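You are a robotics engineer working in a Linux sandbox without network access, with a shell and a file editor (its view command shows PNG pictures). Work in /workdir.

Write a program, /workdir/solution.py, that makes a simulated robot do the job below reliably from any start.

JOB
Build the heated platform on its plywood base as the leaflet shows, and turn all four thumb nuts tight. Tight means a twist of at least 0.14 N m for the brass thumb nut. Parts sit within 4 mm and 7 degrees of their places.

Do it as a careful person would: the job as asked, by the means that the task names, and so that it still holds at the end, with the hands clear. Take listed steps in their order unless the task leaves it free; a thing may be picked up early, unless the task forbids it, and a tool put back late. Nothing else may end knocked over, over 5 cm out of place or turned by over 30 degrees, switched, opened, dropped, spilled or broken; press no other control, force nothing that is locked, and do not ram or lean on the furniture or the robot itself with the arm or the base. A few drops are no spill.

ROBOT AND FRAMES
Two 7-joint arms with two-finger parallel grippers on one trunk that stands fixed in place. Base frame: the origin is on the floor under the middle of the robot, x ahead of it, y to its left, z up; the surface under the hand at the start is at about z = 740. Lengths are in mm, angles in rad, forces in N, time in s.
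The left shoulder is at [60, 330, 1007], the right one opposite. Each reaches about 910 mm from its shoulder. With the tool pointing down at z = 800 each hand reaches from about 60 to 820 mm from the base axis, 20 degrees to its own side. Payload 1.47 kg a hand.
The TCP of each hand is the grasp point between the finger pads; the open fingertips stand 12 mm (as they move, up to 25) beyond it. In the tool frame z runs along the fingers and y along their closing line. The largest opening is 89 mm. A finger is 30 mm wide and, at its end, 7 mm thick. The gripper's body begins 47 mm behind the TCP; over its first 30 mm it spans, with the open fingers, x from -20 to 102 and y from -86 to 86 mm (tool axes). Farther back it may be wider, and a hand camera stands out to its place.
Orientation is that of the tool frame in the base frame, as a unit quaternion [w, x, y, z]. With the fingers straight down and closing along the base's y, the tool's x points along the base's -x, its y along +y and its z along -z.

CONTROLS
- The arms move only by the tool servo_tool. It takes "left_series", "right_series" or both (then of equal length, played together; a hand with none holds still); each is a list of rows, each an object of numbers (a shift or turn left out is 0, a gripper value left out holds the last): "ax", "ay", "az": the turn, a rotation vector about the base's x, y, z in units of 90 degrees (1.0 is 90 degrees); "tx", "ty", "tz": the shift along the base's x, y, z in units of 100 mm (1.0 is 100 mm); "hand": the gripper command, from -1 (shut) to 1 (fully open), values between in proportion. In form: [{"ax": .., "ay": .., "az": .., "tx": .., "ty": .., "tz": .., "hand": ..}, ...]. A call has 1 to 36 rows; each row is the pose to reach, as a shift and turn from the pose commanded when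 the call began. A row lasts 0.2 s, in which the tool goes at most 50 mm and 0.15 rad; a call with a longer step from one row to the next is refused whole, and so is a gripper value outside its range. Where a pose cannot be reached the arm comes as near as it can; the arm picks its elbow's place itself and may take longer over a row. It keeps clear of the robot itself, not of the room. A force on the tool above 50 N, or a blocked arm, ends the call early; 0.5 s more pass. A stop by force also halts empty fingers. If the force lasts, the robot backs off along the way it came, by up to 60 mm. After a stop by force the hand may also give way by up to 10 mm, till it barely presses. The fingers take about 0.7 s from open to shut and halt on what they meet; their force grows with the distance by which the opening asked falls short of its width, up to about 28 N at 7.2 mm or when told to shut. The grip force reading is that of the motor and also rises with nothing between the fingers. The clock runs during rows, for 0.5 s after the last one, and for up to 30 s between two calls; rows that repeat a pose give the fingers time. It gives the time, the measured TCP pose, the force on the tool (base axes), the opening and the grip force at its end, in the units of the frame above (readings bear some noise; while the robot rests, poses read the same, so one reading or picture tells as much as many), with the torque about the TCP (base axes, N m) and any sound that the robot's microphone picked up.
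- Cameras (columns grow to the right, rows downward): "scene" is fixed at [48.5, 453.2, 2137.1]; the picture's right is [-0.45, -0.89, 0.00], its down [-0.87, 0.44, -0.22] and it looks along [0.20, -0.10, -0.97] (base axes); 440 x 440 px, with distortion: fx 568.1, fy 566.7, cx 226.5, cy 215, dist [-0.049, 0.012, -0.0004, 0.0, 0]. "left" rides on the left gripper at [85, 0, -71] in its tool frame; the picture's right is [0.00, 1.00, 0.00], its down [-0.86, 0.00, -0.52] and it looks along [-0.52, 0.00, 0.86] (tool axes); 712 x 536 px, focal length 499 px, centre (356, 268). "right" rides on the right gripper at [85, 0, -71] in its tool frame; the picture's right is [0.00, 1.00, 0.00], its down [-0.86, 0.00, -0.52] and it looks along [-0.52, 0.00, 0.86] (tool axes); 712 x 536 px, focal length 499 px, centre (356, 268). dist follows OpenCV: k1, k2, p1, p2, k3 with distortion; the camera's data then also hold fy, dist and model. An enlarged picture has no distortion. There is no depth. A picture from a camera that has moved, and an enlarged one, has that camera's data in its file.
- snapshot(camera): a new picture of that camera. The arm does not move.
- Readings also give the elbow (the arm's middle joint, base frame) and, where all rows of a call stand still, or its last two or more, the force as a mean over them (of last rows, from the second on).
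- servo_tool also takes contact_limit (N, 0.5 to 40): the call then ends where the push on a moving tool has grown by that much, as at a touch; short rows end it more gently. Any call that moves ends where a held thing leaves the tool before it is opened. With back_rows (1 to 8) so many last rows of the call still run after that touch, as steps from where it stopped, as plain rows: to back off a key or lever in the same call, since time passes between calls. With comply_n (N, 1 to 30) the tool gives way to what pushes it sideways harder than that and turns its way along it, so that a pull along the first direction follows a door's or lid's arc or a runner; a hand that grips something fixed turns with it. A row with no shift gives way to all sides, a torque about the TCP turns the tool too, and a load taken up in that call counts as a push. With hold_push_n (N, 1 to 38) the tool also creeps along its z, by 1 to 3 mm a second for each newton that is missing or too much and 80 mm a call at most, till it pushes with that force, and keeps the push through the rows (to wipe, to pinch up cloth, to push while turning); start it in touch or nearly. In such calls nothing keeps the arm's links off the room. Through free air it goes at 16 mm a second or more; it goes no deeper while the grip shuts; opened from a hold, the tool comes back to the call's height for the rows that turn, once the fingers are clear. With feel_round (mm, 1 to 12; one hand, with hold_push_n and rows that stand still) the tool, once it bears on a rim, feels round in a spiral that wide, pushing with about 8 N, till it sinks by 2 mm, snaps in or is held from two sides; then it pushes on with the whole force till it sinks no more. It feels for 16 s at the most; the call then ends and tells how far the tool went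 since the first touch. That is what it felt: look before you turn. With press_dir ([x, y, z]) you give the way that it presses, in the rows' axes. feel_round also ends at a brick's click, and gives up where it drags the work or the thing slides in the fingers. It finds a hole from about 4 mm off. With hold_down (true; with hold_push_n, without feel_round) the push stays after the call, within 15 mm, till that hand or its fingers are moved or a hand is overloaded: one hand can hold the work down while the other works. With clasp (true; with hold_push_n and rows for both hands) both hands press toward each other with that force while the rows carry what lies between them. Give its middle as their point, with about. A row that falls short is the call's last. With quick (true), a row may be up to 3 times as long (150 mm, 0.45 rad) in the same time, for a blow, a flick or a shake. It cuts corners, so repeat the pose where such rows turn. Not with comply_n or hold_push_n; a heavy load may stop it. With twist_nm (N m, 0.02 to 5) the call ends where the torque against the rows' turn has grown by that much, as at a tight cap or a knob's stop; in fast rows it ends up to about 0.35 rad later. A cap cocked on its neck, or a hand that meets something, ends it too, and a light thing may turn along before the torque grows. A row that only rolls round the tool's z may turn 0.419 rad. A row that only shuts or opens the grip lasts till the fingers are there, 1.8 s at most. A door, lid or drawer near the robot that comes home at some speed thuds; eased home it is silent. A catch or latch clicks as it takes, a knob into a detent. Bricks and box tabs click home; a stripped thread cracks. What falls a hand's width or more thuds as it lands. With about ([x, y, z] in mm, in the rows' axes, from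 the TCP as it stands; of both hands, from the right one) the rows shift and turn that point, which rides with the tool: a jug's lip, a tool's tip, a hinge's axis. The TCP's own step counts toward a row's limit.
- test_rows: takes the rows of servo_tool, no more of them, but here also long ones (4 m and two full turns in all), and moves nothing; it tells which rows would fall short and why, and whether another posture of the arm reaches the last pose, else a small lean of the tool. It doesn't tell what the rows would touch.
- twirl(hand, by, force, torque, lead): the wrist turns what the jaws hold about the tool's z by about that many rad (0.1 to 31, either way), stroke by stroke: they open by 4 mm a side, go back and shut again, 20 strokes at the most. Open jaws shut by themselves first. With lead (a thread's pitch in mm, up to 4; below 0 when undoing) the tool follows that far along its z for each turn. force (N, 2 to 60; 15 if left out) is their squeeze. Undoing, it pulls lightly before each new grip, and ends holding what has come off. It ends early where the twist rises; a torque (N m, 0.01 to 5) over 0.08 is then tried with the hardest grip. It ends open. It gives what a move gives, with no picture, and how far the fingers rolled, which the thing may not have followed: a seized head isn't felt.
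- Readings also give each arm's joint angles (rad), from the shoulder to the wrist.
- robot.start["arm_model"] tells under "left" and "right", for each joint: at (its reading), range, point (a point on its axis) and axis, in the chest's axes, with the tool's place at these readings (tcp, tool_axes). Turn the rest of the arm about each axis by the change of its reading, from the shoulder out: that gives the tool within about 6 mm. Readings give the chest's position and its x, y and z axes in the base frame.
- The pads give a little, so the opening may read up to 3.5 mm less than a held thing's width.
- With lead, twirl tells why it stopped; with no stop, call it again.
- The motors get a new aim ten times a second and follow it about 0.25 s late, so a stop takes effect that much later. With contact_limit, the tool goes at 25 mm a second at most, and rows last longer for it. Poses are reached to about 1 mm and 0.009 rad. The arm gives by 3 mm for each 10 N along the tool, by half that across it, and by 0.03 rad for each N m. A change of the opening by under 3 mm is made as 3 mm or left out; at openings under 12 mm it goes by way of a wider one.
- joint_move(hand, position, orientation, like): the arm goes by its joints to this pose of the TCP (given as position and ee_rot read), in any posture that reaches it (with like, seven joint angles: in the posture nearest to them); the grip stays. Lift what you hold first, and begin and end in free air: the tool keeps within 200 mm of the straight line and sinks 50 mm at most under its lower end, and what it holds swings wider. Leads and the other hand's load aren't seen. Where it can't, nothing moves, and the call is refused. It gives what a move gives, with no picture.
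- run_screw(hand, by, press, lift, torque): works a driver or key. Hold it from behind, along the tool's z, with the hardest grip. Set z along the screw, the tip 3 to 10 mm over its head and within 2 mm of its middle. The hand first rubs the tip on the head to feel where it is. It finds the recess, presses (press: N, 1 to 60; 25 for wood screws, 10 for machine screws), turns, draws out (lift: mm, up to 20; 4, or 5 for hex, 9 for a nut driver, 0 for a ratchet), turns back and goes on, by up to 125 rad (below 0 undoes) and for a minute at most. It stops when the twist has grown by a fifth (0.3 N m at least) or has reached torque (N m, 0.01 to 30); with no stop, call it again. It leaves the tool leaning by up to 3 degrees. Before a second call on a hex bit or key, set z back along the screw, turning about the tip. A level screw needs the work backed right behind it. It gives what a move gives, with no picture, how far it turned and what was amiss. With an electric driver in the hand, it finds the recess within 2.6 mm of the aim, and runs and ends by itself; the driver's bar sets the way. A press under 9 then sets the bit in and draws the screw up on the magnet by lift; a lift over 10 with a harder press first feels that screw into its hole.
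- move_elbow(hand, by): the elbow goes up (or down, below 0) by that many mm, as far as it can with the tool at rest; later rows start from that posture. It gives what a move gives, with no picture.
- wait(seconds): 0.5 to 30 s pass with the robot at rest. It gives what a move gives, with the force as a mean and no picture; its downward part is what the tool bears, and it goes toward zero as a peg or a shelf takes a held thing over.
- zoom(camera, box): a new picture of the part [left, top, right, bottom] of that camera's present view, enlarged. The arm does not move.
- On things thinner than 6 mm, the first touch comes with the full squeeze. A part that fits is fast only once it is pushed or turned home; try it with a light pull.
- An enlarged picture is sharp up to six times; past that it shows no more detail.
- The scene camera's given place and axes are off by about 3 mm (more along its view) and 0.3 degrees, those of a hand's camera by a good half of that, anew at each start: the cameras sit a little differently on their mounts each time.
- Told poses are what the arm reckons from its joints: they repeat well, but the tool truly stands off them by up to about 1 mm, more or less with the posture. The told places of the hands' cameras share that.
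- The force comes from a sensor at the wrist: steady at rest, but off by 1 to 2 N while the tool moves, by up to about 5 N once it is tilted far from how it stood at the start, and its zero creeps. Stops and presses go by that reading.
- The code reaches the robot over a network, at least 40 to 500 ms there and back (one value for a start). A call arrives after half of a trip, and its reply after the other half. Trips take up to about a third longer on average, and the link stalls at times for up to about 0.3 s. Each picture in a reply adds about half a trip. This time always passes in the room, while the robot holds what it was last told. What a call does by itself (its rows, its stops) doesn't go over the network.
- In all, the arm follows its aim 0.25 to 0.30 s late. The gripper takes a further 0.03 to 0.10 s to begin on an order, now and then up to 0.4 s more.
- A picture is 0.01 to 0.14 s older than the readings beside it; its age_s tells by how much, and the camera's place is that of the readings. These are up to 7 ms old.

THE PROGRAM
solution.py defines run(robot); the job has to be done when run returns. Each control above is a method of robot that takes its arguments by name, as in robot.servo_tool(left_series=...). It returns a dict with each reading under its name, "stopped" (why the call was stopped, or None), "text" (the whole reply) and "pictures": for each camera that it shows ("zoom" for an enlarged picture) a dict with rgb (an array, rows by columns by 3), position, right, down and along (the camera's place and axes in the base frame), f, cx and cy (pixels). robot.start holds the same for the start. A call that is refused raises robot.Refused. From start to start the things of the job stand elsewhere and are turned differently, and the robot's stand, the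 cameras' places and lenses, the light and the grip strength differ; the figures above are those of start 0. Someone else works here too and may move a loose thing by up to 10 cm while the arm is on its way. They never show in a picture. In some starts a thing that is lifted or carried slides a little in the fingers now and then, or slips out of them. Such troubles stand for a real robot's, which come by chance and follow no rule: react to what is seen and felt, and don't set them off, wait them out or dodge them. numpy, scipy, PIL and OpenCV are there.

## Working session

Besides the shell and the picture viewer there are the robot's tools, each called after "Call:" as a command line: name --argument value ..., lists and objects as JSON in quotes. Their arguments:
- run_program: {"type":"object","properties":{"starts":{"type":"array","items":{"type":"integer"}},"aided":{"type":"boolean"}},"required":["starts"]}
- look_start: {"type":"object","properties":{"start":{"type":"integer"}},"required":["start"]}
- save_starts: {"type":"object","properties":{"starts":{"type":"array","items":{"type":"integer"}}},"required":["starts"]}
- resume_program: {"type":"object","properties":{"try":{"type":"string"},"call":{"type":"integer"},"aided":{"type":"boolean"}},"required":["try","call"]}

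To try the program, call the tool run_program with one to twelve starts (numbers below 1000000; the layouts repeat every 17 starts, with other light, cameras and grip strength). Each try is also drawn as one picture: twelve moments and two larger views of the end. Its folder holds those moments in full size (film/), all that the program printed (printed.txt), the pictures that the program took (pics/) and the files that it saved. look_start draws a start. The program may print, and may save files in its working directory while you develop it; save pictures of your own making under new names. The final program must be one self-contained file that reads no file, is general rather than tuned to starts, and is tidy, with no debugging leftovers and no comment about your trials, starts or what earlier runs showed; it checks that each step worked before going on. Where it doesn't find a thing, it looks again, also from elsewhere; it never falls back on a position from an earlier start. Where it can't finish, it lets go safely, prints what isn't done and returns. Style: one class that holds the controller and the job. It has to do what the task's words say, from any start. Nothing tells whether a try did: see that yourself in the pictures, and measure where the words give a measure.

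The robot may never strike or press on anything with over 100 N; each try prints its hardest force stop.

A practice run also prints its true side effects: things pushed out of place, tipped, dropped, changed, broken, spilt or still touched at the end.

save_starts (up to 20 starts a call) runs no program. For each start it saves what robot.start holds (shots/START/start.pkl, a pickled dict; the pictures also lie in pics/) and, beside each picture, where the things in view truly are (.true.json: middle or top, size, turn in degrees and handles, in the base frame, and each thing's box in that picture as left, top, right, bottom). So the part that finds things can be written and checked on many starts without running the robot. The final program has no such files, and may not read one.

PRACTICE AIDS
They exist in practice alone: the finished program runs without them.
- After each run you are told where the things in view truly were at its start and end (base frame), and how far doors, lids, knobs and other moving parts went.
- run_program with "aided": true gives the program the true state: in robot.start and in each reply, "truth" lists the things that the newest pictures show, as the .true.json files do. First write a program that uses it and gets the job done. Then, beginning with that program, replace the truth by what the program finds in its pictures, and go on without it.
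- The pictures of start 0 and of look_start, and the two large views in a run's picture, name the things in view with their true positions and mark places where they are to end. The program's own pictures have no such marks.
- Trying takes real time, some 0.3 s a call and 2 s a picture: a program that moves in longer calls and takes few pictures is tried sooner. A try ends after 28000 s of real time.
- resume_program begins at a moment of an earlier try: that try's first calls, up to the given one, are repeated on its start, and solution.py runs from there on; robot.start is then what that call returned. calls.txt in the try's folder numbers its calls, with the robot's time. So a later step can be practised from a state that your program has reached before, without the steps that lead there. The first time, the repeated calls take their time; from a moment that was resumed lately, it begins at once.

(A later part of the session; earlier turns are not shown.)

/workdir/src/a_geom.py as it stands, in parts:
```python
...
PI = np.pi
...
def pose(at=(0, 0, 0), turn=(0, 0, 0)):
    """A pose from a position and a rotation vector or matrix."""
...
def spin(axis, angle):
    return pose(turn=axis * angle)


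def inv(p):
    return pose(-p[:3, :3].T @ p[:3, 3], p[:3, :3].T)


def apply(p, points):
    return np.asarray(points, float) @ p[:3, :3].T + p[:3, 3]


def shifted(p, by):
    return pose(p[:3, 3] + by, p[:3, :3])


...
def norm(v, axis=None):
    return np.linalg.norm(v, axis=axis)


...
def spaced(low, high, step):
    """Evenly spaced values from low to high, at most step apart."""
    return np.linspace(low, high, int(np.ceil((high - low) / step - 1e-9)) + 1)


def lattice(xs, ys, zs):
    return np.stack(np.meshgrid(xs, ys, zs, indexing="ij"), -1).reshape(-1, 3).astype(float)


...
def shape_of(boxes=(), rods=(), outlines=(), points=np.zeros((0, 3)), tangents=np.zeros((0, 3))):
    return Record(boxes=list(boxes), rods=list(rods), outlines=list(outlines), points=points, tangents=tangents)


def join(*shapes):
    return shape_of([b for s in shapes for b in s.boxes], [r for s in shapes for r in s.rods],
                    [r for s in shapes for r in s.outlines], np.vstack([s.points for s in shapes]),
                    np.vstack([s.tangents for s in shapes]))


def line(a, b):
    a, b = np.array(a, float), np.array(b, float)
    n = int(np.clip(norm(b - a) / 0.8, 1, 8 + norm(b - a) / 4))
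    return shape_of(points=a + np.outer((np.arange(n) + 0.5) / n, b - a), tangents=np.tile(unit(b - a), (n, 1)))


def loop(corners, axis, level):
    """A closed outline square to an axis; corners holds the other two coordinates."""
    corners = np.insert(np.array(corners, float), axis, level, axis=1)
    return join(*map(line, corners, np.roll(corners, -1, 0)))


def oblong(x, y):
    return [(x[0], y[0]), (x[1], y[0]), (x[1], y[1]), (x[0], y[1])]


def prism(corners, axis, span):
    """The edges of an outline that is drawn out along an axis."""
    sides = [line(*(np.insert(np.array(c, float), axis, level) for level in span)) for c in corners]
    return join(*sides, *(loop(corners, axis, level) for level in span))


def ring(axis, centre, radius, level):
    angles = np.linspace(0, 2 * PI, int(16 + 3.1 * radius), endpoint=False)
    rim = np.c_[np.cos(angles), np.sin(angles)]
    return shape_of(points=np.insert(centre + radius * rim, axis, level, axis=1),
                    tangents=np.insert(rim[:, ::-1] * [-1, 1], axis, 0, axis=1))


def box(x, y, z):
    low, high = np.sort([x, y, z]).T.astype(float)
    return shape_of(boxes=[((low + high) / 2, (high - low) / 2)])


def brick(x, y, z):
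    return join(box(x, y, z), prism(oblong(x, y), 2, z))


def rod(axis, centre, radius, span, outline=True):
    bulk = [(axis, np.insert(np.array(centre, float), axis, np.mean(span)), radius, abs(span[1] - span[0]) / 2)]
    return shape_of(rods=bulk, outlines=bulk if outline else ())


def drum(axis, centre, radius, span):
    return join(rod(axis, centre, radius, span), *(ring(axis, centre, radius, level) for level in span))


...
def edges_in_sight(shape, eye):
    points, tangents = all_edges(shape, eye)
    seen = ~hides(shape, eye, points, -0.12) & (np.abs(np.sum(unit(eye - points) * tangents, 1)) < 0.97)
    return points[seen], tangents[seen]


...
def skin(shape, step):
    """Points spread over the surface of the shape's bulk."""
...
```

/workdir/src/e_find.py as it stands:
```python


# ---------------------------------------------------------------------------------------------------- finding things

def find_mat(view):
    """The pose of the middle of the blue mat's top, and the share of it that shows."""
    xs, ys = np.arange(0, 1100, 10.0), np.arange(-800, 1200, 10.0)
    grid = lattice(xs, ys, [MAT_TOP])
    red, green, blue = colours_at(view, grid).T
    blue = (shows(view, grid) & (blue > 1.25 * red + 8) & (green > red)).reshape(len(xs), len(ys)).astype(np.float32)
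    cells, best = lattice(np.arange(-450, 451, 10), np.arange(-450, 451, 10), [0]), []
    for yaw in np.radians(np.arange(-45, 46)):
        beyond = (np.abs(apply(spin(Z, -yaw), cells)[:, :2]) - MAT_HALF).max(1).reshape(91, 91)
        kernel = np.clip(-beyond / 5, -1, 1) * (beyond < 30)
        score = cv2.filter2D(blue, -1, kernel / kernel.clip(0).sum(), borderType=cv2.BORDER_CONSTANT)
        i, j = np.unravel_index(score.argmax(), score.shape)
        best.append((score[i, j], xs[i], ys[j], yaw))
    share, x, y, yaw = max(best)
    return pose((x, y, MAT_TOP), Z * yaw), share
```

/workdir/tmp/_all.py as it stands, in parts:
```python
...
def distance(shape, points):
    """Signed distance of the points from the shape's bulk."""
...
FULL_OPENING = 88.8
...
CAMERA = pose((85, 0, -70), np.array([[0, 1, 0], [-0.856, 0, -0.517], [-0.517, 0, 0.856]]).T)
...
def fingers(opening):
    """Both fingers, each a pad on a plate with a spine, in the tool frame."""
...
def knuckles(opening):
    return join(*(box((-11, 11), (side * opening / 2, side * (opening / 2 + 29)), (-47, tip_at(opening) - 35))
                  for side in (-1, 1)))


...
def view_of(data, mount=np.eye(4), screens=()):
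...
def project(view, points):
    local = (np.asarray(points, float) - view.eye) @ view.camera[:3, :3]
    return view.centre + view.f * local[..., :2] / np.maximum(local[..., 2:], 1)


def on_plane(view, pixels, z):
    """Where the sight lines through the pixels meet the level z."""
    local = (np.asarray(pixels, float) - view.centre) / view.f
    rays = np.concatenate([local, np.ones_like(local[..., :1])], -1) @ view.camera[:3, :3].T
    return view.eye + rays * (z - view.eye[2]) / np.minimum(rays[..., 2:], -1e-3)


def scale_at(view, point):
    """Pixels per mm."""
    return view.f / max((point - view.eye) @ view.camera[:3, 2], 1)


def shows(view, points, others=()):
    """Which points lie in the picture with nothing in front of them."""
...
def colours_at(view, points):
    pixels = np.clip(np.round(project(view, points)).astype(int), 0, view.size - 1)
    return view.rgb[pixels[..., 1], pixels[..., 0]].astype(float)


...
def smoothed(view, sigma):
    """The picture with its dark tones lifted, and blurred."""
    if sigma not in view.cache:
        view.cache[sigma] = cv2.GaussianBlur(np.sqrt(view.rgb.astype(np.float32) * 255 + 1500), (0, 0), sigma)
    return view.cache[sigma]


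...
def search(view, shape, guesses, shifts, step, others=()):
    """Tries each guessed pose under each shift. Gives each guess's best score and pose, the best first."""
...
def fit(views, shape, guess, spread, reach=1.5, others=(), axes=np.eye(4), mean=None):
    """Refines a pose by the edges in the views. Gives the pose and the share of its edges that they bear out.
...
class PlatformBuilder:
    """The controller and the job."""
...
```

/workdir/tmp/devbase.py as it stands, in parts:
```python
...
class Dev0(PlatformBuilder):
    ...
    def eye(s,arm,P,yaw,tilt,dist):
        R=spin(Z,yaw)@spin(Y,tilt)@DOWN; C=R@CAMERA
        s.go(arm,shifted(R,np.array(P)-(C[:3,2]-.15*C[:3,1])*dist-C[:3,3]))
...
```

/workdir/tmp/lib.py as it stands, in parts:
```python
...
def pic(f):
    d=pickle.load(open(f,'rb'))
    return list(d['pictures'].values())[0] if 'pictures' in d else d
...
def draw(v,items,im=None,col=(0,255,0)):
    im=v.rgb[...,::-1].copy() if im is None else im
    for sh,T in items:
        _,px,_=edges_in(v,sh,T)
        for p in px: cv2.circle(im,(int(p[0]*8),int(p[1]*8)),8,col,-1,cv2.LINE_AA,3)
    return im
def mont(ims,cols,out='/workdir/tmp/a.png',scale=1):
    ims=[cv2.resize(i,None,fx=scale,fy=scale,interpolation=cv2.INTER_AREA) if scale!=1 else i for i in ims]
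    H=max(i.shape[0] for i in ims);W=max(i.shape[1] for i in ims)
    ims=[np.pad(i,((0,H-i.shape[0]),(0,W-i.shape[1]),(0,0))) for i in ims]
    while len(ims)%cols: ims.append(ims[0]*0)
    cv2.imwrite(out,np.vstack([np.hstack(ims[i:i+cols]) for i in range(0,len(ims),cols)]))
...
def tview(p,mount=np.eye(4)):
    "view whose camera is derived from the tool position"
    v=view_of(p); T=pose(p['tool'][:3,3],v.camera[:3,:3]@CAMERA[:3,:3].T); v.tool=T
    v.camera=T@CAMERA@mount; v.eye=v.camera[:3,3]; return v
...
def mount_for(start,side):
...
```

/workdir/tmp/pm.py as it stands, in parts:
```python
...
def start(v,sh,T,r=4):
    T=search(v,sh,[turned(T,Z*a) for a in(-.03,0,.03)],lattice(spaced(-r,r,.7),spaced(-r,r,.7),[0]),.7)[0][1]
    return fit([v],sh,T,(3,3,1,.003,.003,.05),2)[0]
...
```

View /workdir/tmp/a.png

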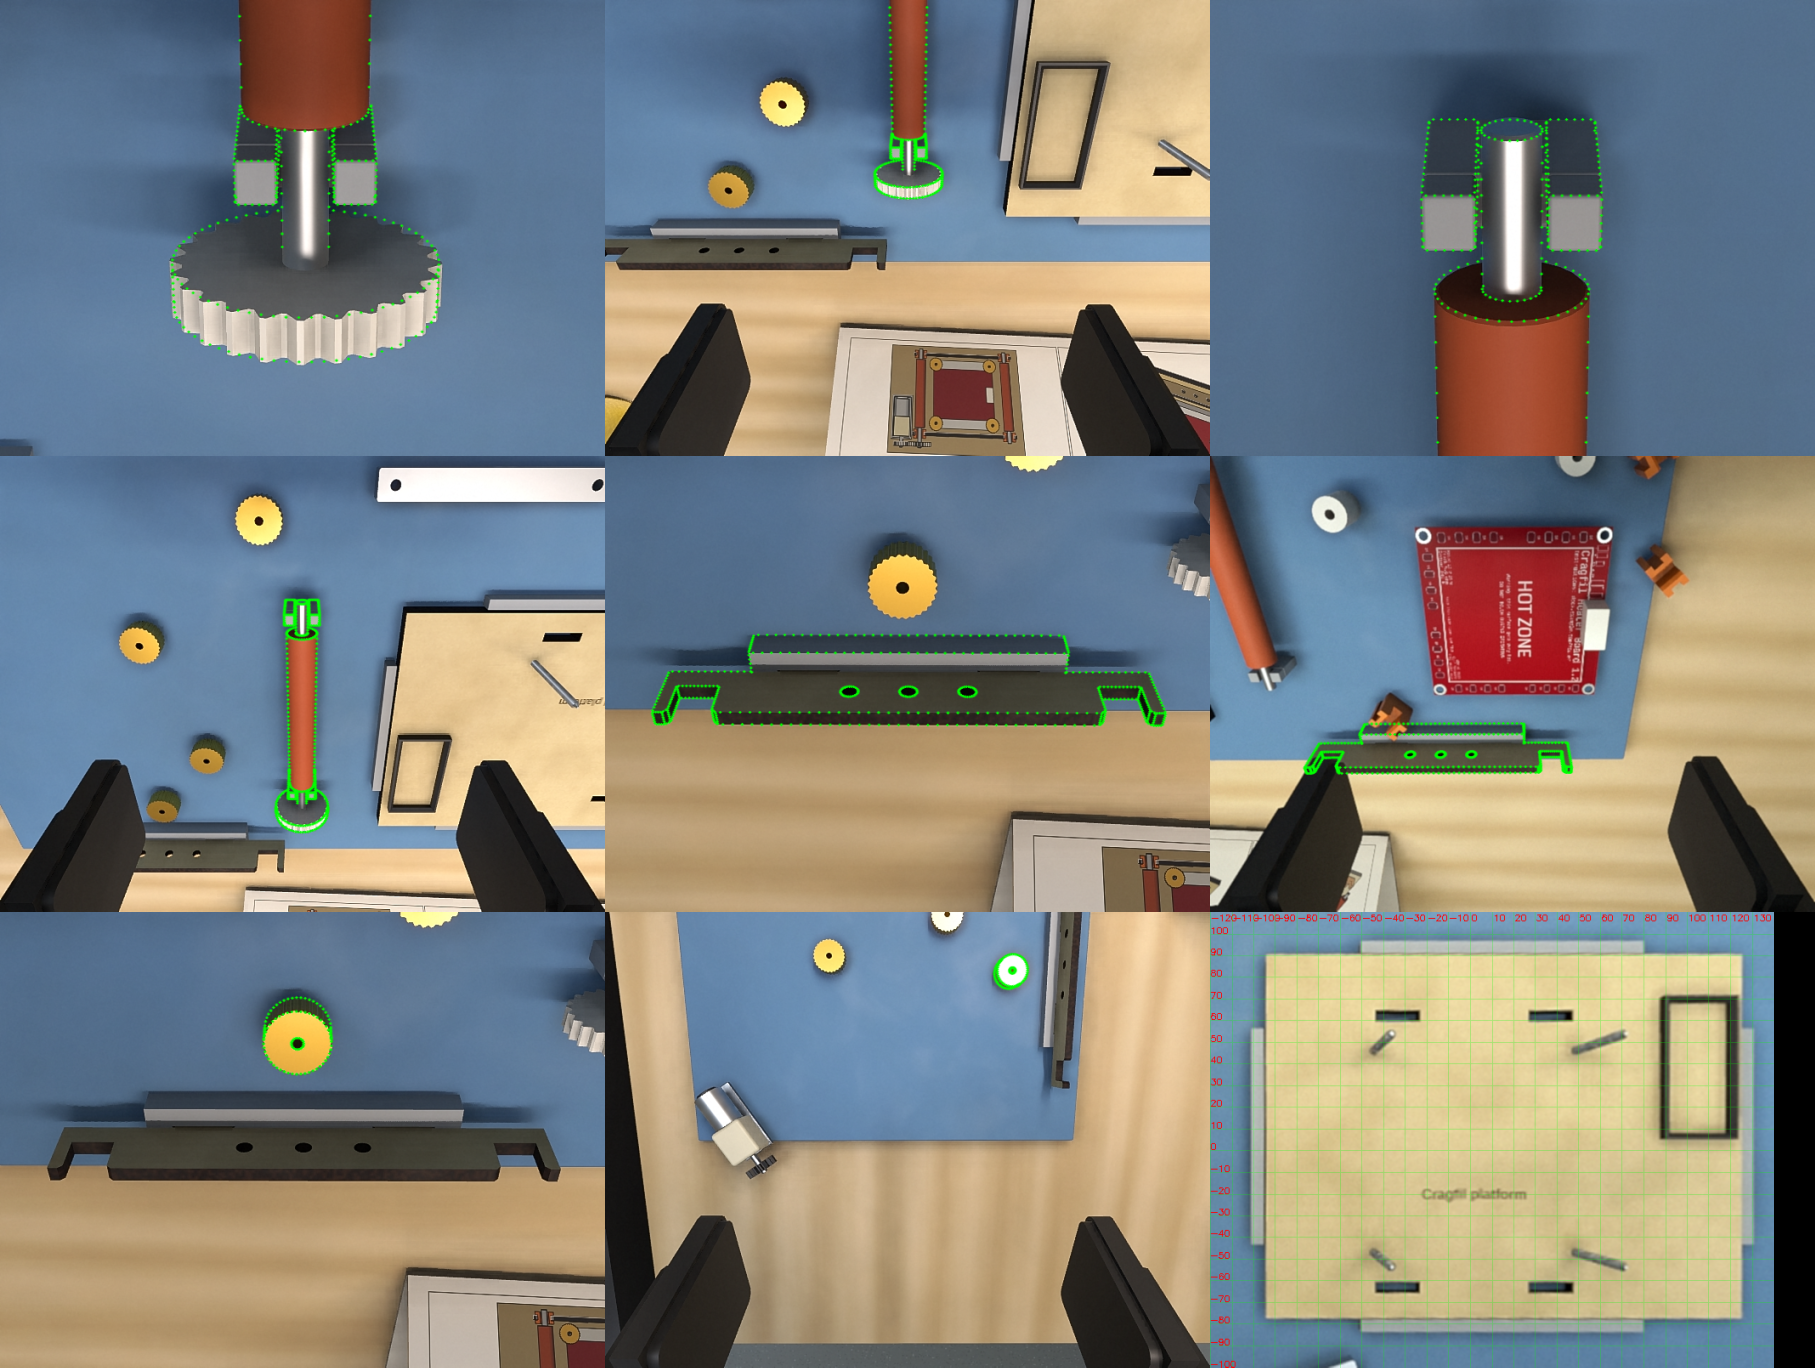

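```bash
cd /workdir && cat > src/b_parts.py <<'E'


# ------------------------------------------------------------------------------------------------------------ parts

SIDES = (-1, 1)
TABLE, MAT_TOP = 740.0, 750.0
MAT_HALF = np.array([150, 390])
MAT = join(box((-150, 150), (-390, 390), (-10, 0)), loop(oblong((-150, 150), (-390, 390)), 2, 0))
LEAFLET = join(box((0, 4), (-213, 213), (0, 305)), loop(oblong((-213, 213), (0, 305)), 0, 0))
LEAFLET_LEAN = np.radians(31)
STUDS = [(46 * sx, 46 * sy) for sy in (1, -1) for sx in SIDES]
STUD_TOP = 45.0
BOARD = join(box((-95, 122), (-76, 90), (-9, 0)), loop(oblong((-95, 122), (-76, 90)), 2, 0),
             *(loop(oblong((24.75 * sx, 45.25 * sx), (59.35 * sy, 64.65 * sy)), 2, 0) for sx in SIDES for sy in SIDES))
FENCES = join(box((-55, 78), (-82.5, -76), (-9, -3)), box((-55, 78), (90, 96.5), (-9, -3)),
              box((-101.5, -95), (-43, 56), (-9, -3)), box((122, 128.5), (-43, 56), (-9, -3)))


def base_fittings():
    """The studs and the motor's pocket. The base's frame lies on the board, midway between the studs."""
    def rim(out):
        return oblong((88.6 - out, 114.6 + out), (8.45 - out, 67.55 + out))
    parts = [loop(rim(0), 2, 0), loop(rim(2.9), 2, 0), loop(rim(2.9), 2, 5), loop(rim(1.7), 2, 5)]
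    parts += [box(x, (5.55, 70.45), (0, 4.8)) for x in ((85.7, 88.6), (114.6, 117.5))]
    parts += [box((85.7, 117.5), y, (0, 4.8)) for y in ((5.55, 8.45), (67.55, 70.45))]
    for stud in STUDS:
        parts += [rod(2, stud, 2, (0, 42.5)), rod(2, stud, 0.8, (42.5, STUD_TOP), False), ring(2, stud, 2, 0)]
    return join(*parts)


def wall_shape():
    half = [(25, 0), (25, -7.7), (25.8, -8.5), (44.2, -8.5), (45, -7.7), (45, 0), (84, 0), (84, 24), (80.8, 24),
            (79.3, 22.5), (79.3, 9), (64.7, 9), (64.7, 22.5), (63.2, 24)]
    y = (-2.5, 2.5)
    parts = [prism(half + [(-x, z) for x, z in half[::-1]], 1, y), box((-84, 84), y, (0, 9)),
             box((-64.5, 64.5), y, (0, 24))]
    parts += [box((s * a, s * b), y, z) for s in SIDES for a, b, z in ((25.3, 44.7, (-8.5, 0)), (79.5, 84, (0, 24)))]
    return join(*parts, *(ring(1, (x, 12), 2.8, level) for x in (-20, 0, 20) for level in y))


def block_shape():
    top = [(4.8, -6.5), (10, -6.5), (10, -2.85), (7, -2.85), (7, 2.85), (10, 2.85), (10, 6.5), (4.8, 6.5)]
    parts = [box((-7, 7), (-6.5, 6.5), (-5.6, 0))]
    for sx in SIDES:
        parts += [loop([(sx * x, y) for x, y in top], 2, 11), box((3.3 * sx, 7 * sx), (-6.5, 6.5), (-5.6, 9)),
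                  box((4.8 * sx, 7 * sx), (-6.5, 6.5), (9, 11))]
        parts += [line((sx * x, -y, z), (sx * x, y, z)) for x, y, z in ((3.3, 6.5, 9), (3.3, 6.5, 0), (7, 2.85, -5.6))]
        for sy in SIDES:
            runs = [[(0, 6.5, 0), (3.3, 6.5, 0), (3.3, 6.5, 9), (4.8, 6.5, 11)], [(7, 2.85, -5.6), (7, 2.85, 11)],
                    [(9, 2.85, -11), (9, 6.5, -11)]]
            runs += [[(0, y, -11), (9, y, -11), (10, y, -9.8), (10, y, 11)] for y in (2.85, 6.5)]
            for run in runs:
                run = np.array(run) * [sx, sy, 1]
                parts += map(line, run, run[1:])
            parts += [box((4.8 * sx, 10 * sx), (2.85 * sy, 6.5 * sy), (-9.8, 11)),
                      box((0, 9 * sx), (2.85 * sy, 6.5 * sy), (-11, 0))]
    return join(*parts)


def bored(shape, holes, radius, levels):
    return join(shape, *(ring(2, hole, radius, level) for hole in holes for level in levels))


def grip(axis, width, x, y, z):
    """A place to hold a part: the closing axis, the width, and the points midway between the pads that touch."""
    return Record(axis=np.eye(3)[axis], width=width, points=lattice(*(spaced(*span, 1.5) for span in (x, y, z))))


def kind_of(name, shape, grips, twins=(), lying=(), stand=None, axis=None, red=False, lean=0.1):
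    """A kind of part, upright in its own frame.

    twins are turns that leave it the same, lying those into its other ways to rest. stand is what it is laid out
    on, axis the one that it is round about, and lean how far it may lean when let go and still settle as meant.
    """
    points = skin(shape, 2.0)
    middle = (points.min(0) + points.max(0)) / 2
    return Record(name=name, shape=shape, grips=grips, twins=[np.eye(4), *twins], rests=[np.eye(4), *lying], red=red,
                  stand=stand, axis=axis, lean=lean, points=points, middle=middle, radius=norm(points - middle, 1).max())


ABOUT_FACE, OVERTURNED, ON_FACE, ON_SIDE = spin(Z, PI), spin(X, PI), spin(X, PI / 2), spin(Y, PI / 2)
FLAT, O = (0, 0), (0, 0)
RUBBER = join(drum(1, O, 8, (-53.5, 53.5)), drum(1, O, 3, (-71, -53.5)))
CRADLES = join(*(brick((3.7 * sx, 9 * sx), (59 * sy, 65 * sy), (-18.7, 3.1)) for sx in SIDES for sy in SIDES))

SPACER = kind_of("spacer", bored(drum(2, O, 8, (-11, 11)), [O], 2.3, (-11, 11)), [grip(0, 16, FLAT, FLAT, (-11, 11))],
                 [OVERTURNED], [ON_SIDE @ spin(Z, PI / 2)], axis=Z, lean=0.2)
NUT = kind_of("thumb nut", bored(drum(2, O, 10.8, (-5.5, 5.5)), [O], 2, (-5.5, 5.5)),
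              [grip(0, 22, FLAT, FLAT, (-5.5, 5.5))], [OVERTURNED], [ON_SIDE @ spin(Z, PI / 2)], axis=Z, lean=0.6)
WALL = kind_of("wall", wall_shape(), [grip(1, 5, (-62, 62), FLAT, (1, 24)), grip(2, 24, (-23, 23), (-2.5, 2.5), (12, 12))],
               [ABOUT_FACE], [ON_FACE], brick((-54.6, 54.6), (-10, 10), (-9.7, -0.2)))
BLOCK = kind_of("bearing block", block_shape(), [grip(1, 13, (-10, 10), FLAT, (-11, 11)),
                                                 grip(0, 20, FLAT, (-6.5, 6.5), (-10, 11))],
                [ABOUT_FACE], [ON_FACE, ON_SIDE, OVERTURNED], red=True, lean=0.15)
MOTOR = kind_of("motor", join(brick((-12.6, 12.6), (-29, 29), (0, 4)), brick((-12.3, 12.3), (1, 28.2), (4, 30)),
                              drum(1, (0, 19), 10.9, (-26, 1)), drum(1, (0, 19), 7.8, (-28, -26)),
                              rod(1, (0, 19), 2, (28.2, 36)), drum(1, (0, 19), 11.7, (36, 42))),
                [grip(0, 24.6, FLAT, (2, 27), (6, 29)), grip(1, 70, (-6, 6), (7, 7), (13, 25))],
                lying=[ON_SIDE, inv(ON_SIDE)], lean=0.2)
HEATER = kind_of("heater", join(bored(bored(brick((-50, 50), (-50, 50), (0, 1.6)), STUDS, 2.4, [1.6]), STUDS, 3.86, [1.6]),
                                brick((-50, -38), (-12, 12), (1.6, 15.8))),
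                 [grip(0, 12, (-44, -44), (-12, 12), (2, 15.5)), grip(1, 24, (-50, -38), FLAT, (2, 15.5))],
                 stand=box((-35, 35), (-35, 35), (-9.7, 0)), red=True)
BAR = kind_of("clamp bar", bored(brick((-54, 54), (-7, 7), (-5, 5)), [(-46, 0), (46, 0)], 2.4, (-5, 5)),
              [grip(1, 14, (-54, 54), FLAT, (-5, 5)), grip(2, 10, (-54, 54), (-7, 7), FLAT)],
              [ABOUT_FACE, OVERTURNED, ABOUT_FACE @ OVERTURNED], [ON_FACE], lean=0.7)
GEARED = kind_of("geared roller", join(RUBBER, rod(1, O, 3, (53.5, 74)), drum(1, O, 17, (74, 80))),
                 [grip(0, 16, FLAT, (-50, 50), FLAT)], stand=CRADLES, axis=Y, red=True)
IDLER = kind_of("idler roller", join(RUBBER, drum(1, O, 3, (53.5, 71))), [grip(0, 16, FLAT, (-50, 50), FLAT)],
                [ABOUT_FACE], stand=CRADLES, axis=Y, red=True)
GEARED.rests = [spin(X, 0.07)]
FITTINGS = base_fittings()
BASE = join(BOARD, FITTINGS, FENCES)

# The leaflet's steps: each kind with its seats in the base's frame.
STEPS = [(SPACER, [(*stud, 11) for stud in STUDS]), (WALL, [(0, 62, 0), (0, -62, 0)]),
         (BLOCK, [(72 * sx, 62 * sy, 14.6) for sy in (1, -1) for sx in SIDES]), (MOTOR, [(101.6, 38, 0)]),
         (HEATER, [(0, 0, 22)]), (BAR, [(0, 46, 28.6), (0, -46, 28.6)]), (NUT, [(*stud, 39.1) for stud in STUDS]),
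         (GEARED, [(72, 0, 17.6)]), (IDLER, [(-72, 0, 17.6)])]
BIG_FIRST = [HEATER, WALL, GEARED, IDLER, BAR, MOTOR, BLOCK, NUT, SPACER]
E
python3 - <<'E'
import re
s=open('/workdir/src/a_geom.py').read()
s+='''

def corner_sets(shape):
    """For each box and rod, points whose hull covers it."""
    signs = lattice(*[(-1, 1)] * 3)
    return ([centre + half * signs for centre, half in shape.boxes]
            + [skin(shape_of(rods=[r]), max(r[3], r[2]) / 2.5) for r in shape.rods])
'''
open('/workdir/src/a_geom.py','w').write(s)
E
cat >> src/e_find.py <<'E'


def shifts_within(reach, step, heights=(0,)):
    return lattice(spaced(-reach, reach, step), spaced(-reach, reach, step), heights)


def turns_within(where, reach, step, about=np.zeros(3)):
    """The pose under a range of turns about the vertical through one of its points."""
    pivot = pose(apply(where, about))
    return [pivot @ spin(Z, angle) @ inv(pivot) @ where for angle in spaced(-reach, reach, step)]


def camera_mount(views):
    """How the camera truly sits on the hand, from views of the open fingers taken from its told place."""
    shape = fingers(FULL_OPENING)
    guess = search(views[0], shape, [np.eye(4)], shifts_within(4, 1, spaced(-7, 7, 1)) @ CAMERA[:3, :3].T, 0.8)[0][1]
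    where, share = fit(views, shape, guess, (2, 2, 3, 0.004, 0.004, 0.004), axes=CAMERA, mean=np.eye(4))
    return inv(CAMERA) @ inv(where) @ CAMERA, share


def find_leaflet(view, mat):
    """The pose of the leaflet, which stands behind the mat and leans back."""
    guesses = turns_within(mat @ pose((260, 0, TABLE - MAT_TOP)) @ spin(Y, LEAFLET_LEAN), 0.2, 0.02)
    shifts = lattice(spaced(-90, 90, 6), spaced(-240, 240, 6), [0]) @ mat[:3, :3].T
    return max(search(view, LEAFLET, guesses, shifts, 6), key=lambda f: f[0], default=(0, guesses[10]))[1]


def cover(view, solids):
    """A mask of where the solids lie in the picture."""
    mask = np.zeros(view.rgb.shape[:2], np.uint8)
    for shape, where, *_ in solids:
        for corners in corner_sets(shape):
            pixels = np.clip(project(view, apply(where, corners)), -9999, 9999)
            cv2.fillConvexPoly(mask, cv2.convexHull(pixels.astype(np.int32)), 1)
    return mask


def grown(mask, pixels, operation=cv2.MORPH_DILATE):
    return cv2.morphologyEx(mask, operation, cv2.getStructuringElement(cv2.MORPH_ELLIPSE, (2 * int(pixels) + 1,) * 2))


def strange_patches(view, solids, floors, mat):
    """Masks of the patches near the mat whose edges neither the known solids nor the floors' outlines explain."""
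    scale = scale_at(view, on_plane(view, view.size / 2, MAT_TOP))
    picture = smoothed(view, max(1.0, round(scale / 2)))
    slope = np.sqrt(sum(np.sum(np.square(cv2.Scharr(picture, cv2.CV_32F, *d) / 16), 2) for d in ((1, 0), (0, 1))))
    lines = np.zeros(slope.shape, np.uint8)
    for shape, where in floors:
        for point, tangent in zip(apply(where, shape.points), shape.tangents @ where[:3, :3].T):
            if (point - view.eye) @ view.camera[:3, 2] > 30:
                cv2.line(lines, *map(tuple, project(view, [point - 2.5 * tangent, point + 2.5 * tangent]).astype(int)), 1)
    known = grown(cover(view, [*solids, *view.screens]) | lines, 1 + 2.5 * scale)
    busy = grown(((slope * max(1.0, round(scale / 2)) > 22) & (known == 0)).astype(np.uint8), 3 * scale, cv2.MORPH_CLOSE)
    patches = []
    for outline in cv2.findContours(grown(busy, 1.2 * scale, cv2.MORPH_OPEN), cv2.RETR_LIST, cv2.CHAIN_APPROX_NONE)[0]:
        beyond = np.abs(apply(inv(mat), on_plane(view, outline[:, 0], MAT_TOP))[:, :2]) - MAT_HALF
        if cv2.contourArea(outline, True) < -45 * scale ** 2 and beyond.max(1).min() < 130:
            patches.append(cv2.drawContours(np.zeros_like(busy), [outline], 0, 1, -1))
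    return patches


def reddish(colours):
    return (colours[..., 0] > 1.42 * colours[..., 1] + 3) & (colours[..., 0] > 1.7 * colours[..., 2])


def ways_to_rest(kind):
    """Each way that a part may lie: what shows of it, and its pose with its middle over the floor's origin."""
    ways = [(kind.shape, rest, apply(rest, kind.points)[:, 2].min()) for rest in kind.rests]
    if kind.stand:
        ways.append((join(kind.shape, kind.stand), np.eye(4), skin(kind.stand, 50)[:, 2].min()))
    return [(shape, pose(np.r_[-apply(rest, kind.middle)[:2], -low]) @ rest) for shape, rest, low in ways]


def settle(view, kind, shape, guess, reach, others):
    """Refines the pose of a part that rests on something level, and is within reach of the guess."""
    step = max(reach / 4, 0.6)
    upright = kind.axis is not None and abs(guess[2, :3] @ kind.axis) > 0.9
    guesses = [guess] if upright else turns_within(guess, 1.2 * reach / kind.radius, step / kind.radius, kind.middle)
    found = search(view, shape, guesses, shifts_within(reach, step), step, others)
    if not found:
        return guess, 0.0
    return fit([view], shape, found[0][1], (3, 3, 0.3, 0.003, 0.003, 0.1), 1.2 * step + 0.5, others)


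def candidates(view, patch, kind, levels_at, others):
    """Ways to read a patch as a part of this kind: (share of its edges borne out, pose, whether on its stand)."""
    step = max(2.0, kind.radius / 16)
    scale = scale_at(view, on_plane(view, view.size / 2, MAT_TOP))
    red = np.sum(reddish(view.rgb[patch > 0].astype(float))) / scale ** 2
    extent = max(cv2.minAreaRect(cv2.findNonZero(patch))[1]) / scale
    if extent < 0.9 * min(kind.radius, 45) or (red < 40 if kind.red else patch.sum() / scale ** 2 - red < 40):
        return []
    pitch = max(int(step * scale), 1)
    room = grown(patch, scale * max(2, min(kind.radius / 4, 8))) if kind is not HEATER else cv2.fillConvexPoly(
        patch.copy(), cv2.convexHull(cv2.findNonZero(patch)), 1)
    cells = np.argwhere(room[::pitch, ::pitch])[:, ::-1] * pitch
    cells = cells[::1 + len(cells) // 1500]
    found = []
    for level, (shape, rest) in itertools.product(levels_at(on_plane(view, cells, MAT_TOP + 8)), ways_to_rest(kind)):
        places = on_plane(view, cells, level + apply(rest, kind.middle)[2]) * [1, 1, 0]
        guess = shifted(rest, places.mean(0) + level * Z)
        upright = kind.axis is not None and abs(guess[2, :3] @ kind.axis) > 0.9
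        guesses = [guess] if upright else turns_within(guess, PI, 1.6 * step / kind.radius, kind.middle)[1:]
        best = search(view, shape, guesses, places - places.mean(0), step, others)
        found += [(score, where, shape) for score, where in best[:2 if len(kind.twins) > 1 else 4]]
    readings = []
    for _, where, shape in sorted(found, key=lambda f: -f[0])[:8]:
        where, share = settle(view, kind, shape, where, 1.3 * step, others)
        points, _ = edges_in_sight(shape, apply(inv(where), view.eye))
        shown = shows(view, apply(where, points), others)
        inner = apply(where, (kind.points[::7] + kind.middle * 0.15) / 1.15)
        inner = inner[shows(view, inner, others)]
        if shown.mean() > 0.5 and len(inner) and (reddish(colours_at(view, inner)).mean() > 0.33) == kind.red:
            readings.append((share * shown.mean() ** 0.3, where, shape is not kind.shape))
    return sorted(readings, key=lambda r: -r[0])
E
cat > tmp/t6.py <<'E'
from lib import *
import time,json
offs=[(0,0),(100,-50),(0,-100),(100,100),(50,0),(150,0),(100,-100),(100,100),(100,-100),(100,50),(100,50),(200,50),(0,0),(200,-50),(150,50),(50,-50),(100,50)]
def survey(s):
    d=glob.glob(f'/workdir/runs/00[89]_start{s}')[0]; vs=[]
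    for k in (0,3,2,1):
        p=pic(f'{d}/sv{k}.pkl'); v=tview(p,mount_for(s,p['side'])); v.screens=[(fingers(88.8),v.tool,1),(knuckles(88.8),v.tool,1)]; vs.append(v)
    return vs
if __name__=='__main__':
  ims=[]
  for s in map(int,sys.argv[1:]):
    st=pickle.load(open(f'/workdir/shots/{s}/start.pkl','rb')); sv=view_of(st['pictures']['scene']); t=time.time()
    mat=pose((403+offs[s][0],290+offs[s][1],750)); leaf=find_leaflet(sv,mat); vs=survey(s)
    base=pose((423+offs[s][0],304.5+offs[s][1],759),-Z*PI/2)
    print(s,leaf[:2,3]-offs[s],np.degrees(np.arctan2(leaf[1,1],leaf[0,1]))-90,time.time()-t)
    ims.append(np.pad(draw(sv,[(LEAFLET,leaf)]),((0,96),(0,272),(0,0))))
    for v in vs:
        im=draw(v,[(MAT,mat),(LEAFLET,leaf)])
        for m in strange_patches(v,[(FITTINGS,base),(FENCES,base),(LEAFLET,leaf)],[(MAT,mat),(BOARD,base)],mat):
            cv2.drawContours(im,cv2.findContours(m,cv2.RETR_EXTERNAL,cv2.CHAIN_APPROX_NONE)[0],-1,(255,0,255),2)
        ims.append(im)
  mont(ims,5,scale=.55)
E
cd tmp && python3 t6.py 1 4 7 11 16
```

```text
1 [615. 350.] 2.291831180523289 1.1828467845916748
4 [639. 212.] 2.291831180523289 1.084484577178955
7 [633. 248.] 2.291831180523289 1.2188918590545654
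11 [633. 302.] -5.7295779513082294 1.1231279373168945
16 [633. 302.] 6.875493541569881 1.1160240173339844
```

View /workdir/tmp/a.png

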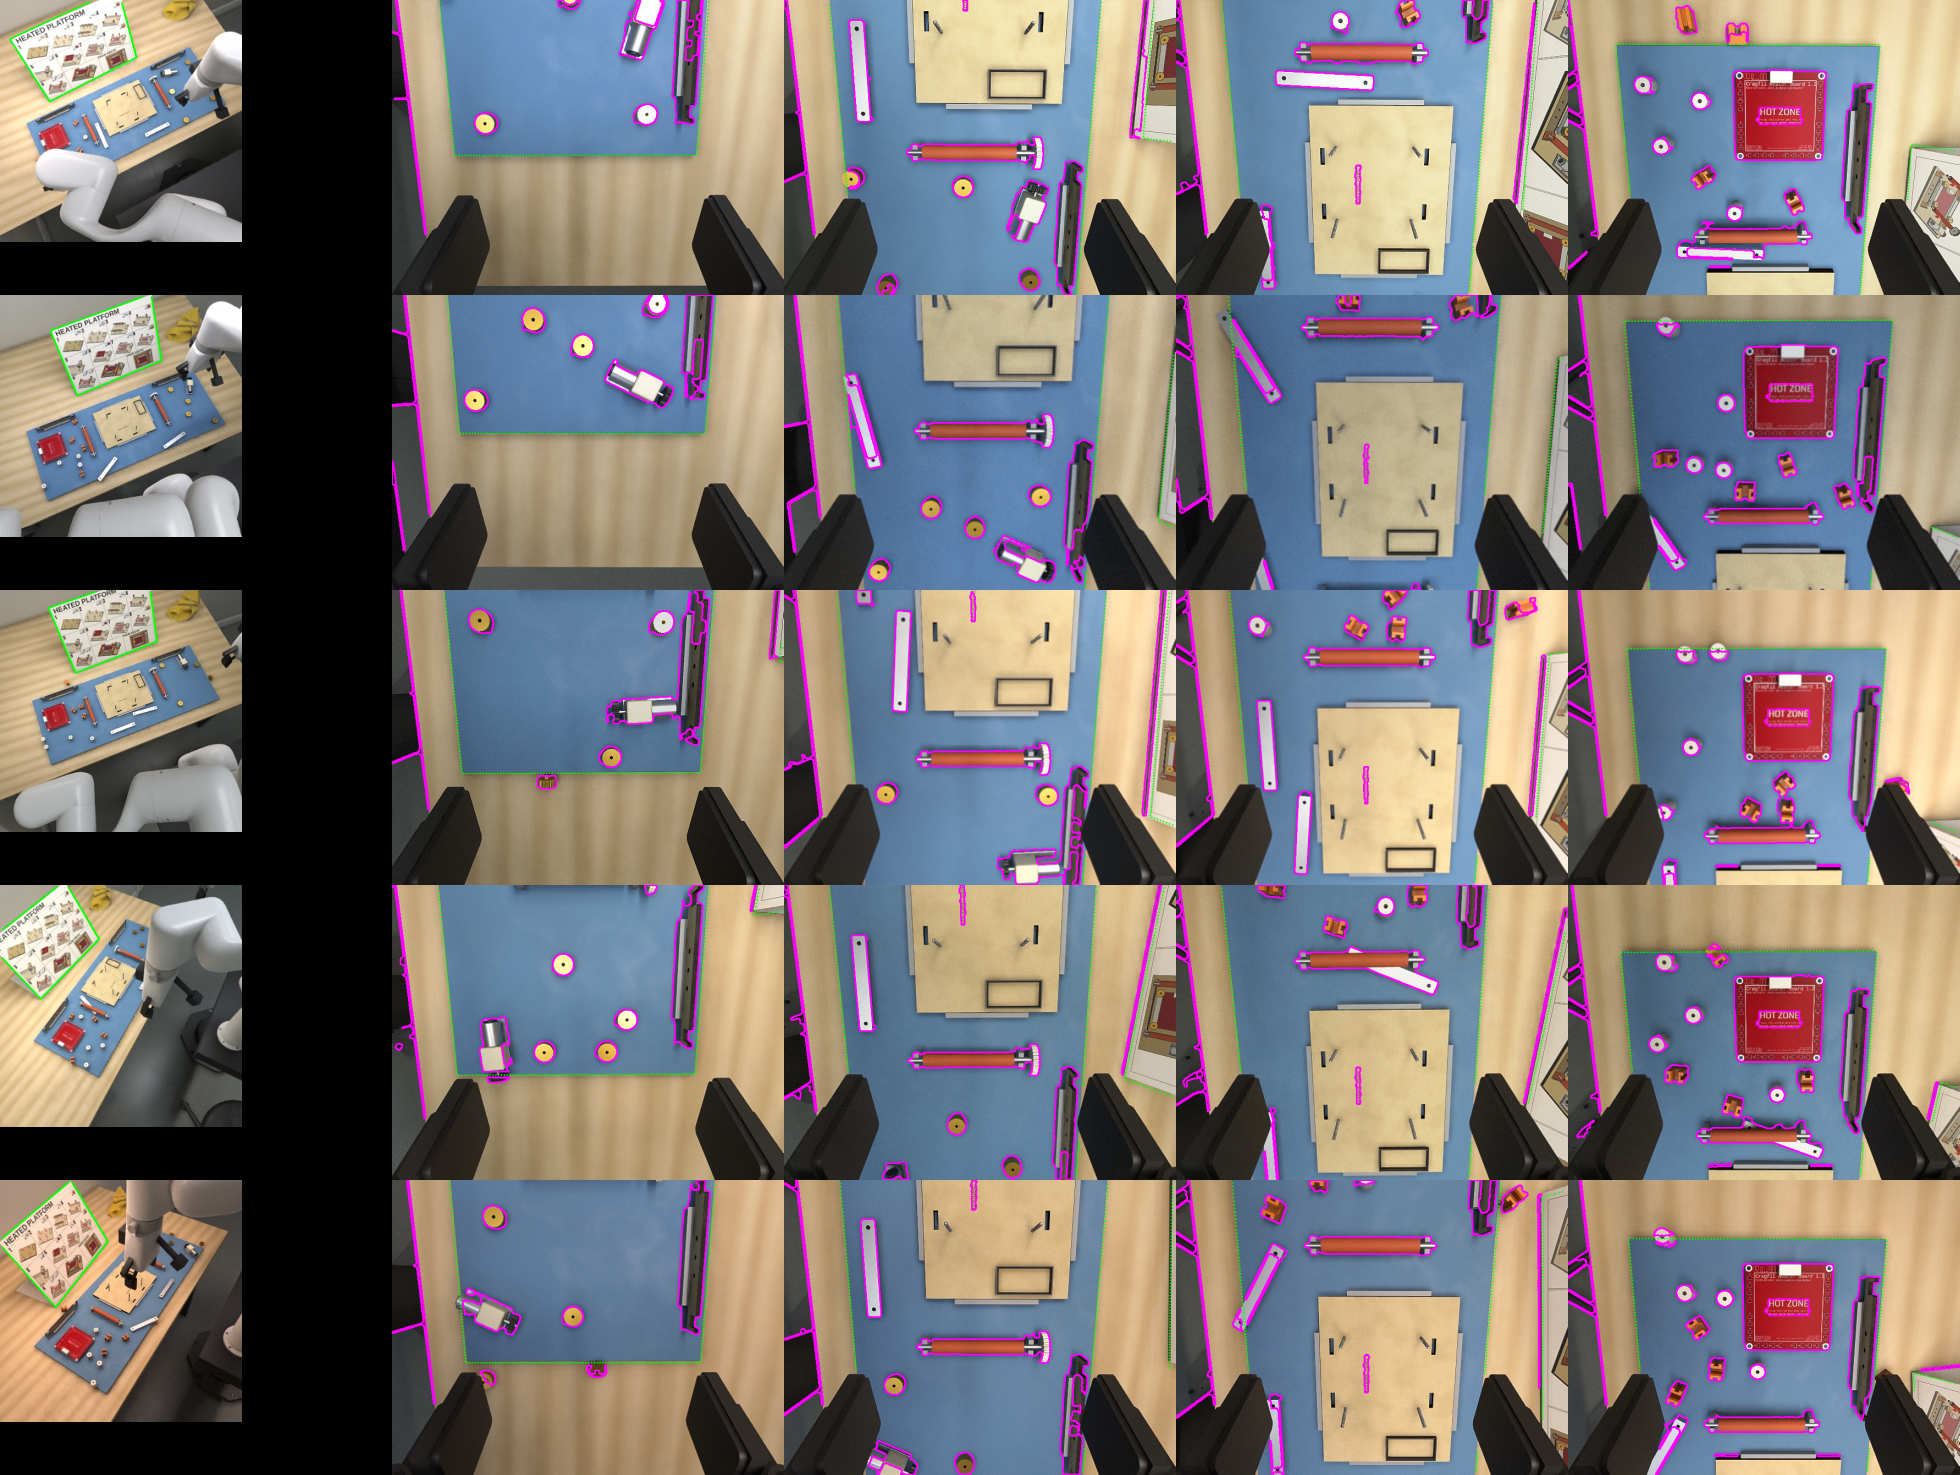

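```bash
cd /workdir && python3 - <<'E'
s=open('/workdir/src/e_find.py').read()
a=s.index('def strange_patches'); b=s.index('def reddish')
s=s[:a]+'''def scale_on_mat(view):
    return scale_at(view, on_plane(view, view.size / 2, MAT_TOP))


def strange_patches(view, solids, floors, mat):
    """Masks of the patches near the mat whose edges neither the known solids nor the floors' outlines explain."""
    scale = scale_on_mat(view)
    blur = max(1.0, round(scale / 2))
    slope = blur * np.sqrt(sum(np.sum(np.square(cv2.Scharr(smoothed(view, blur), cv2.CV_32F, *d) / 16), 2)
                               for d in ((1, 0), (0, 1))))
    known = cover(view, [*solids, *view.screens])
    for shape, where in floors:
        for point, way in zip(apply(where, shape.points), 2.5 * shape.tangents @ where[:3, :3].T):
            if (point - view.eye) @ view.camera[:3, 2] > 30:
                cv2.line(known, *map(tuple, project(view, [point - way, point + way]).astype(int)), 1)
    rows, columns = np.nonzero((slope > 22) & (grown(known, 1 + 2.5 * scale) == 0))
    x, y, _ = apply(inv(mat), on_plane(view, np.c_[columns, rows], TABLE)).T
    near = (x > -MAT_HALF[0] - 42) & (x < MAT_HALF[0] + 130) & (np.abs(y) < MAT_HALF[1] + 130)
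    busy = np.zeros_like(known)
    busy[rows[near], columns[near]] = 1
    busy = grown(grown(busy, 5 * scale, cv2.MORPH_CLOSE), 1.6 * scale, cv2.MORPH_OPEN)
    return [cv2.drawContours(np.zeros_like(busy), [outline], 0, 1, -1)
            for outline in cv2.findContours(busy, cv2.RETR_EXTERNAL, cv2.CHAIN_APPROX_NONE)[0]
            if cv2.contourArea(outline) > 40 * scale ** 2]


'''+s[b:]
a=s.index('def settle')
s=s[:a]+'''def stands_on_axis(kind, where):
    return kind.axis is not None and abs(where[2, :3] @ kind.axis) > 0.9


def settle(view, kind, shape, guess, reach, others):
    """Refines the pose of a part that rests on something level, and is within reach of the guess."""
    step = max(reach / 4, 0.6)
    swing_reach = 0 if stands_on_axis(kind, guess) else 1.2 * reach / kind.radius
    found = search(view, shape, turns_within(guess, swing_reach, step / kind.radius, kind.middle),
                   shifts_within(reach, step), step, others)
    if not found:
        return guess, 0.0
    return fit([view], shape, found[0][1], (3, 3, 0.3, 0.003, 0.003, 0.1), 1.2 * step + 0.5, others)


def likeness(view, kind, shape, where, share, others):
    """The share of edges borne out, less for a part that is partly hidden, and none for the wrong colour."""
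    shown = shows(view, apply(where, edges_in_sight(shape, apply(inv(where), view.eye))[0]), others).mean()
    inner = apply(where, kind.middle + 0.85 * (kind.points[::7] - kind.middle))
    inner = inner[shows(view, inner, others)]
    if shown < 0.4 or not len(inner) or (reddish(colours_at(view, inner)).mean() > 0.3) != kind.red:
        return 0.0
    return share * shown ** 0.3


def readings_of(view, patch, kind, level_at, others):
    """Ways to read a patch as a part of this kind: (likeness, pose, whether it is on its stand)."""
    step, scale = max(2.0, kind.radius / 16), scale_on_mat(view)
    red = np.sum(reddish(view.rgb[patch > 0].astype(float)))
    extent = max(cv2.minAreaRect(cv2.findNonZero(patch))[1]) / scale
    if extent < 0.8 * min(kind.radius, 45) or (red if kind.red else patch.sum() - red) < 30 * scale ** 2:
        return []
    pitch = max(int(step * scale), 1)
    cells = np.argwhere(grown(patch, 5 * scale)[::pitch, ::pitch])[:, ::-1] * pitch
    found = []
    for level, (shape, rest) in itertools.product(np.unique(level_at(on_plane(view, cells, MAT_TOP + 5))), ways_to_rest(kind)):
        places = on_plane(view, cells, level + apply(rest, kind.middle)[2]) * [1, 1, 0]
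        places = places[np.any([level_at(places + by) == level for by in shifts_within(3, 6)], 0)]
        if len(places):
            guess = shifted(rest, places.mean(0) + level * Z)
            guesses = turns_within(guess, 0 if stands_on_axis(kind, guess) else PI, 1.6 * step / kind.radius, kind.middle)
            best = search(view, shape, guesses, places - places.mean(0), step, others)
            found += [(score, where, shape) for score, where in best[:3]]
    readings = []
    for score, where, shape in sorted(found, key=lambda f: -f[0])[:7]:
        if score > 0.2 and likeness(view, kind, shape, where, 1, others):
            where, share = settle(view, kind, shape, where, 1.3 * step, others)
            readings.append((likeness(view, kind, shape, where, share, others), where, shape is not kind.shape))
    return readings
'''
open('/workdir/src/e_find.py','w').write(s)
E
cat > src/g_world.py <<'E'

    # --------------------------------------------------------------------------------------- what lies on the table

    def solids(self, but=None):
        """All that is known to stand on the table, as (shape, pose, margin for hiding things)."""
        fixed = [(MAT, self.mat), (BASE, self.base), (LEAFLET, self.leaflet), *self.stands]
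        parts = [(thing.kind.shape, thing.pose) for thing in self.things if thing is not but and thing.arm is None]
        return [(shape, where, -0.7) for shape, where in fixed + parts]

    def solids_near(self, point, reach, but=None):
        return [solid for solid in self.solids(but) if distance(solid[0], apply(inv(solid[1]), [point]))[0] < reach]

    def level_at(self, points):
        """The height of the flat thing that a part would lie on at these places."""
        levels = np.full(len(points), TABLE)
        heaters = [(thing.kind.shape, thing.pose) for thing in self.things if thing.kind is HEATER and thing.arm is None]
        for shape, where in [(MAT, self.mat), (BOARD, self.base), *heaters]:
            centre, half = shape.boxes[0]
            inside = np.all(np.abs(apply(inv(where), points) - centre)[:, :2] < half[:2], 1)
            levels[inside] = apply(where, centre + half * Z)[2]
        return levels

    def missing(self, kind):
        return sum(len(seats) for k, seats in STEPS if k is kind) - sum(thing.kind is kind for thing in self.things)

    def patches(self, view):
        solids = [(FITTINGS, self.base), (FENCES, self.base), *self.solids()[2:]]
        return strange_patches(view, solids, [(MAT, self.mat), (BOARD, self.base)], self.mat)

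    def overlap(self, kind, where, but=None):
        """How deep a part in this pose would reach into something else."""
        points = apply(where, kind.points[::2])
        near = self.solids_near(apply(where, kind.middle), kind.radius, but)
        return max([-distance(shape, apply(inv(place), points)).min() for shape, place, _ in near], default=0.0)

    def find_missing(self, views, least):
        """Looks in the views for the parts whose place isn't known, the big ones first."""
        for kind in BIG_FIRST:
            while self.missing(kind):
                readings, before = [], self.missing(kind)
                for view in views:
                    for patch in self.patches(view):
                        near = self.solids_near(on_plane(view, np.argwhere(patch).mean(0)[::-1], MAT_TOP), kind.radius + 50)
                        readings += readings_of(view, patch, kind, self.level_at, near)
                for score, where, on_stand in sorted(readings, key=lambda r: -r[0]):
                    if score > least and self.missing(kind) and self.overlap(kind, where) < 2:
                        self.things.append(Record(kind=kind, pose=where, arm=None, seat=None, score=score))
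                        self.stands += [(kind.stand, where)] * on_stand
                if self.missing(kind) == before:
                    break
E
cat > tmp/t7.py <<'E'
from t6 import *
NAME={'platform wall':WALL,'clamp bar':BAR,'idler roller':IDLER,'geared roller':GEARED,'nylon spacer':SPACER,'bearing block':BLOCK,'platform heater':HEATER,'roller motor':MOTOR}
def world(s):
    st=pickle.load(open(f'/workdir/shots/{s}/start.pkl','rb')); sv=view_of(st['pictures']['scene'])
    b=PlatformBuilder(Record(start=st)); b.stands=[]
    b.mat=pose((403+offs[s][0],290+offs[s][1],750)); b.leaflet=find_leaflet(sv,b.mat); b.base=pose((423+offs[s][0],304.5+offs[s][1],759),-Z*PI/2)
    return b
if __name__=='__main__':
  ims=[]
  for s in map(int,sys.argv[1:]):
    b=world(s); vs=survey(s); t=time.time()
    b.find_missing(vs,0.45)
    print(s,'time %.0f'%(time.time()-t),'missing',[k.name for k in BIG_FIRST if b.missing(k)],' '.join('%s%.2f'%(t.kind.name.split()[-1][:3],t.score) for t in b.things))
    pickle.dump([(BIG_FIRST.index(t.kind),t.pose,any(w is t.pose for _,w in b.stands)) for t in b.things],open(f'things{s}.pkl','wb'))
    for t in json.load(open(f'/workdir/shots/{s}/pics/000_scene.true.json'))['things']:
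        k=NAME.get(t['name'])
        if k:
            e=min([(norm(apply(x.pose,k.middle)-t['centre']),x.score) for x in b.things if x.kind is k],default=(99,0))
            if e[0]>3: print('   off',t['name'],t['centre'],t['tilt'],np.round(e,2))
    for v in vs: ims.append(draw(v,[(t.kind.shape,t.pose) for t in b.things]))
  mont(ims,4,scale=.68,out=f'/workdir/tmp/a{sys.argv[1]}.png')
E
cd tmp && export OMP_NUM_THREADS=1 OPENBLAS_NUM_THREADS=1; python3 -c "import lib"; (timeout 500 python3 t7.py 1 7 12 16 > o1.txt 2>&1 & sleep 1; timeout 500 python3 t7.py 5 11 14 4 > o2.txt 2>&1; wait); cat o1.txt o2.txt
```

```text
(no output)
```

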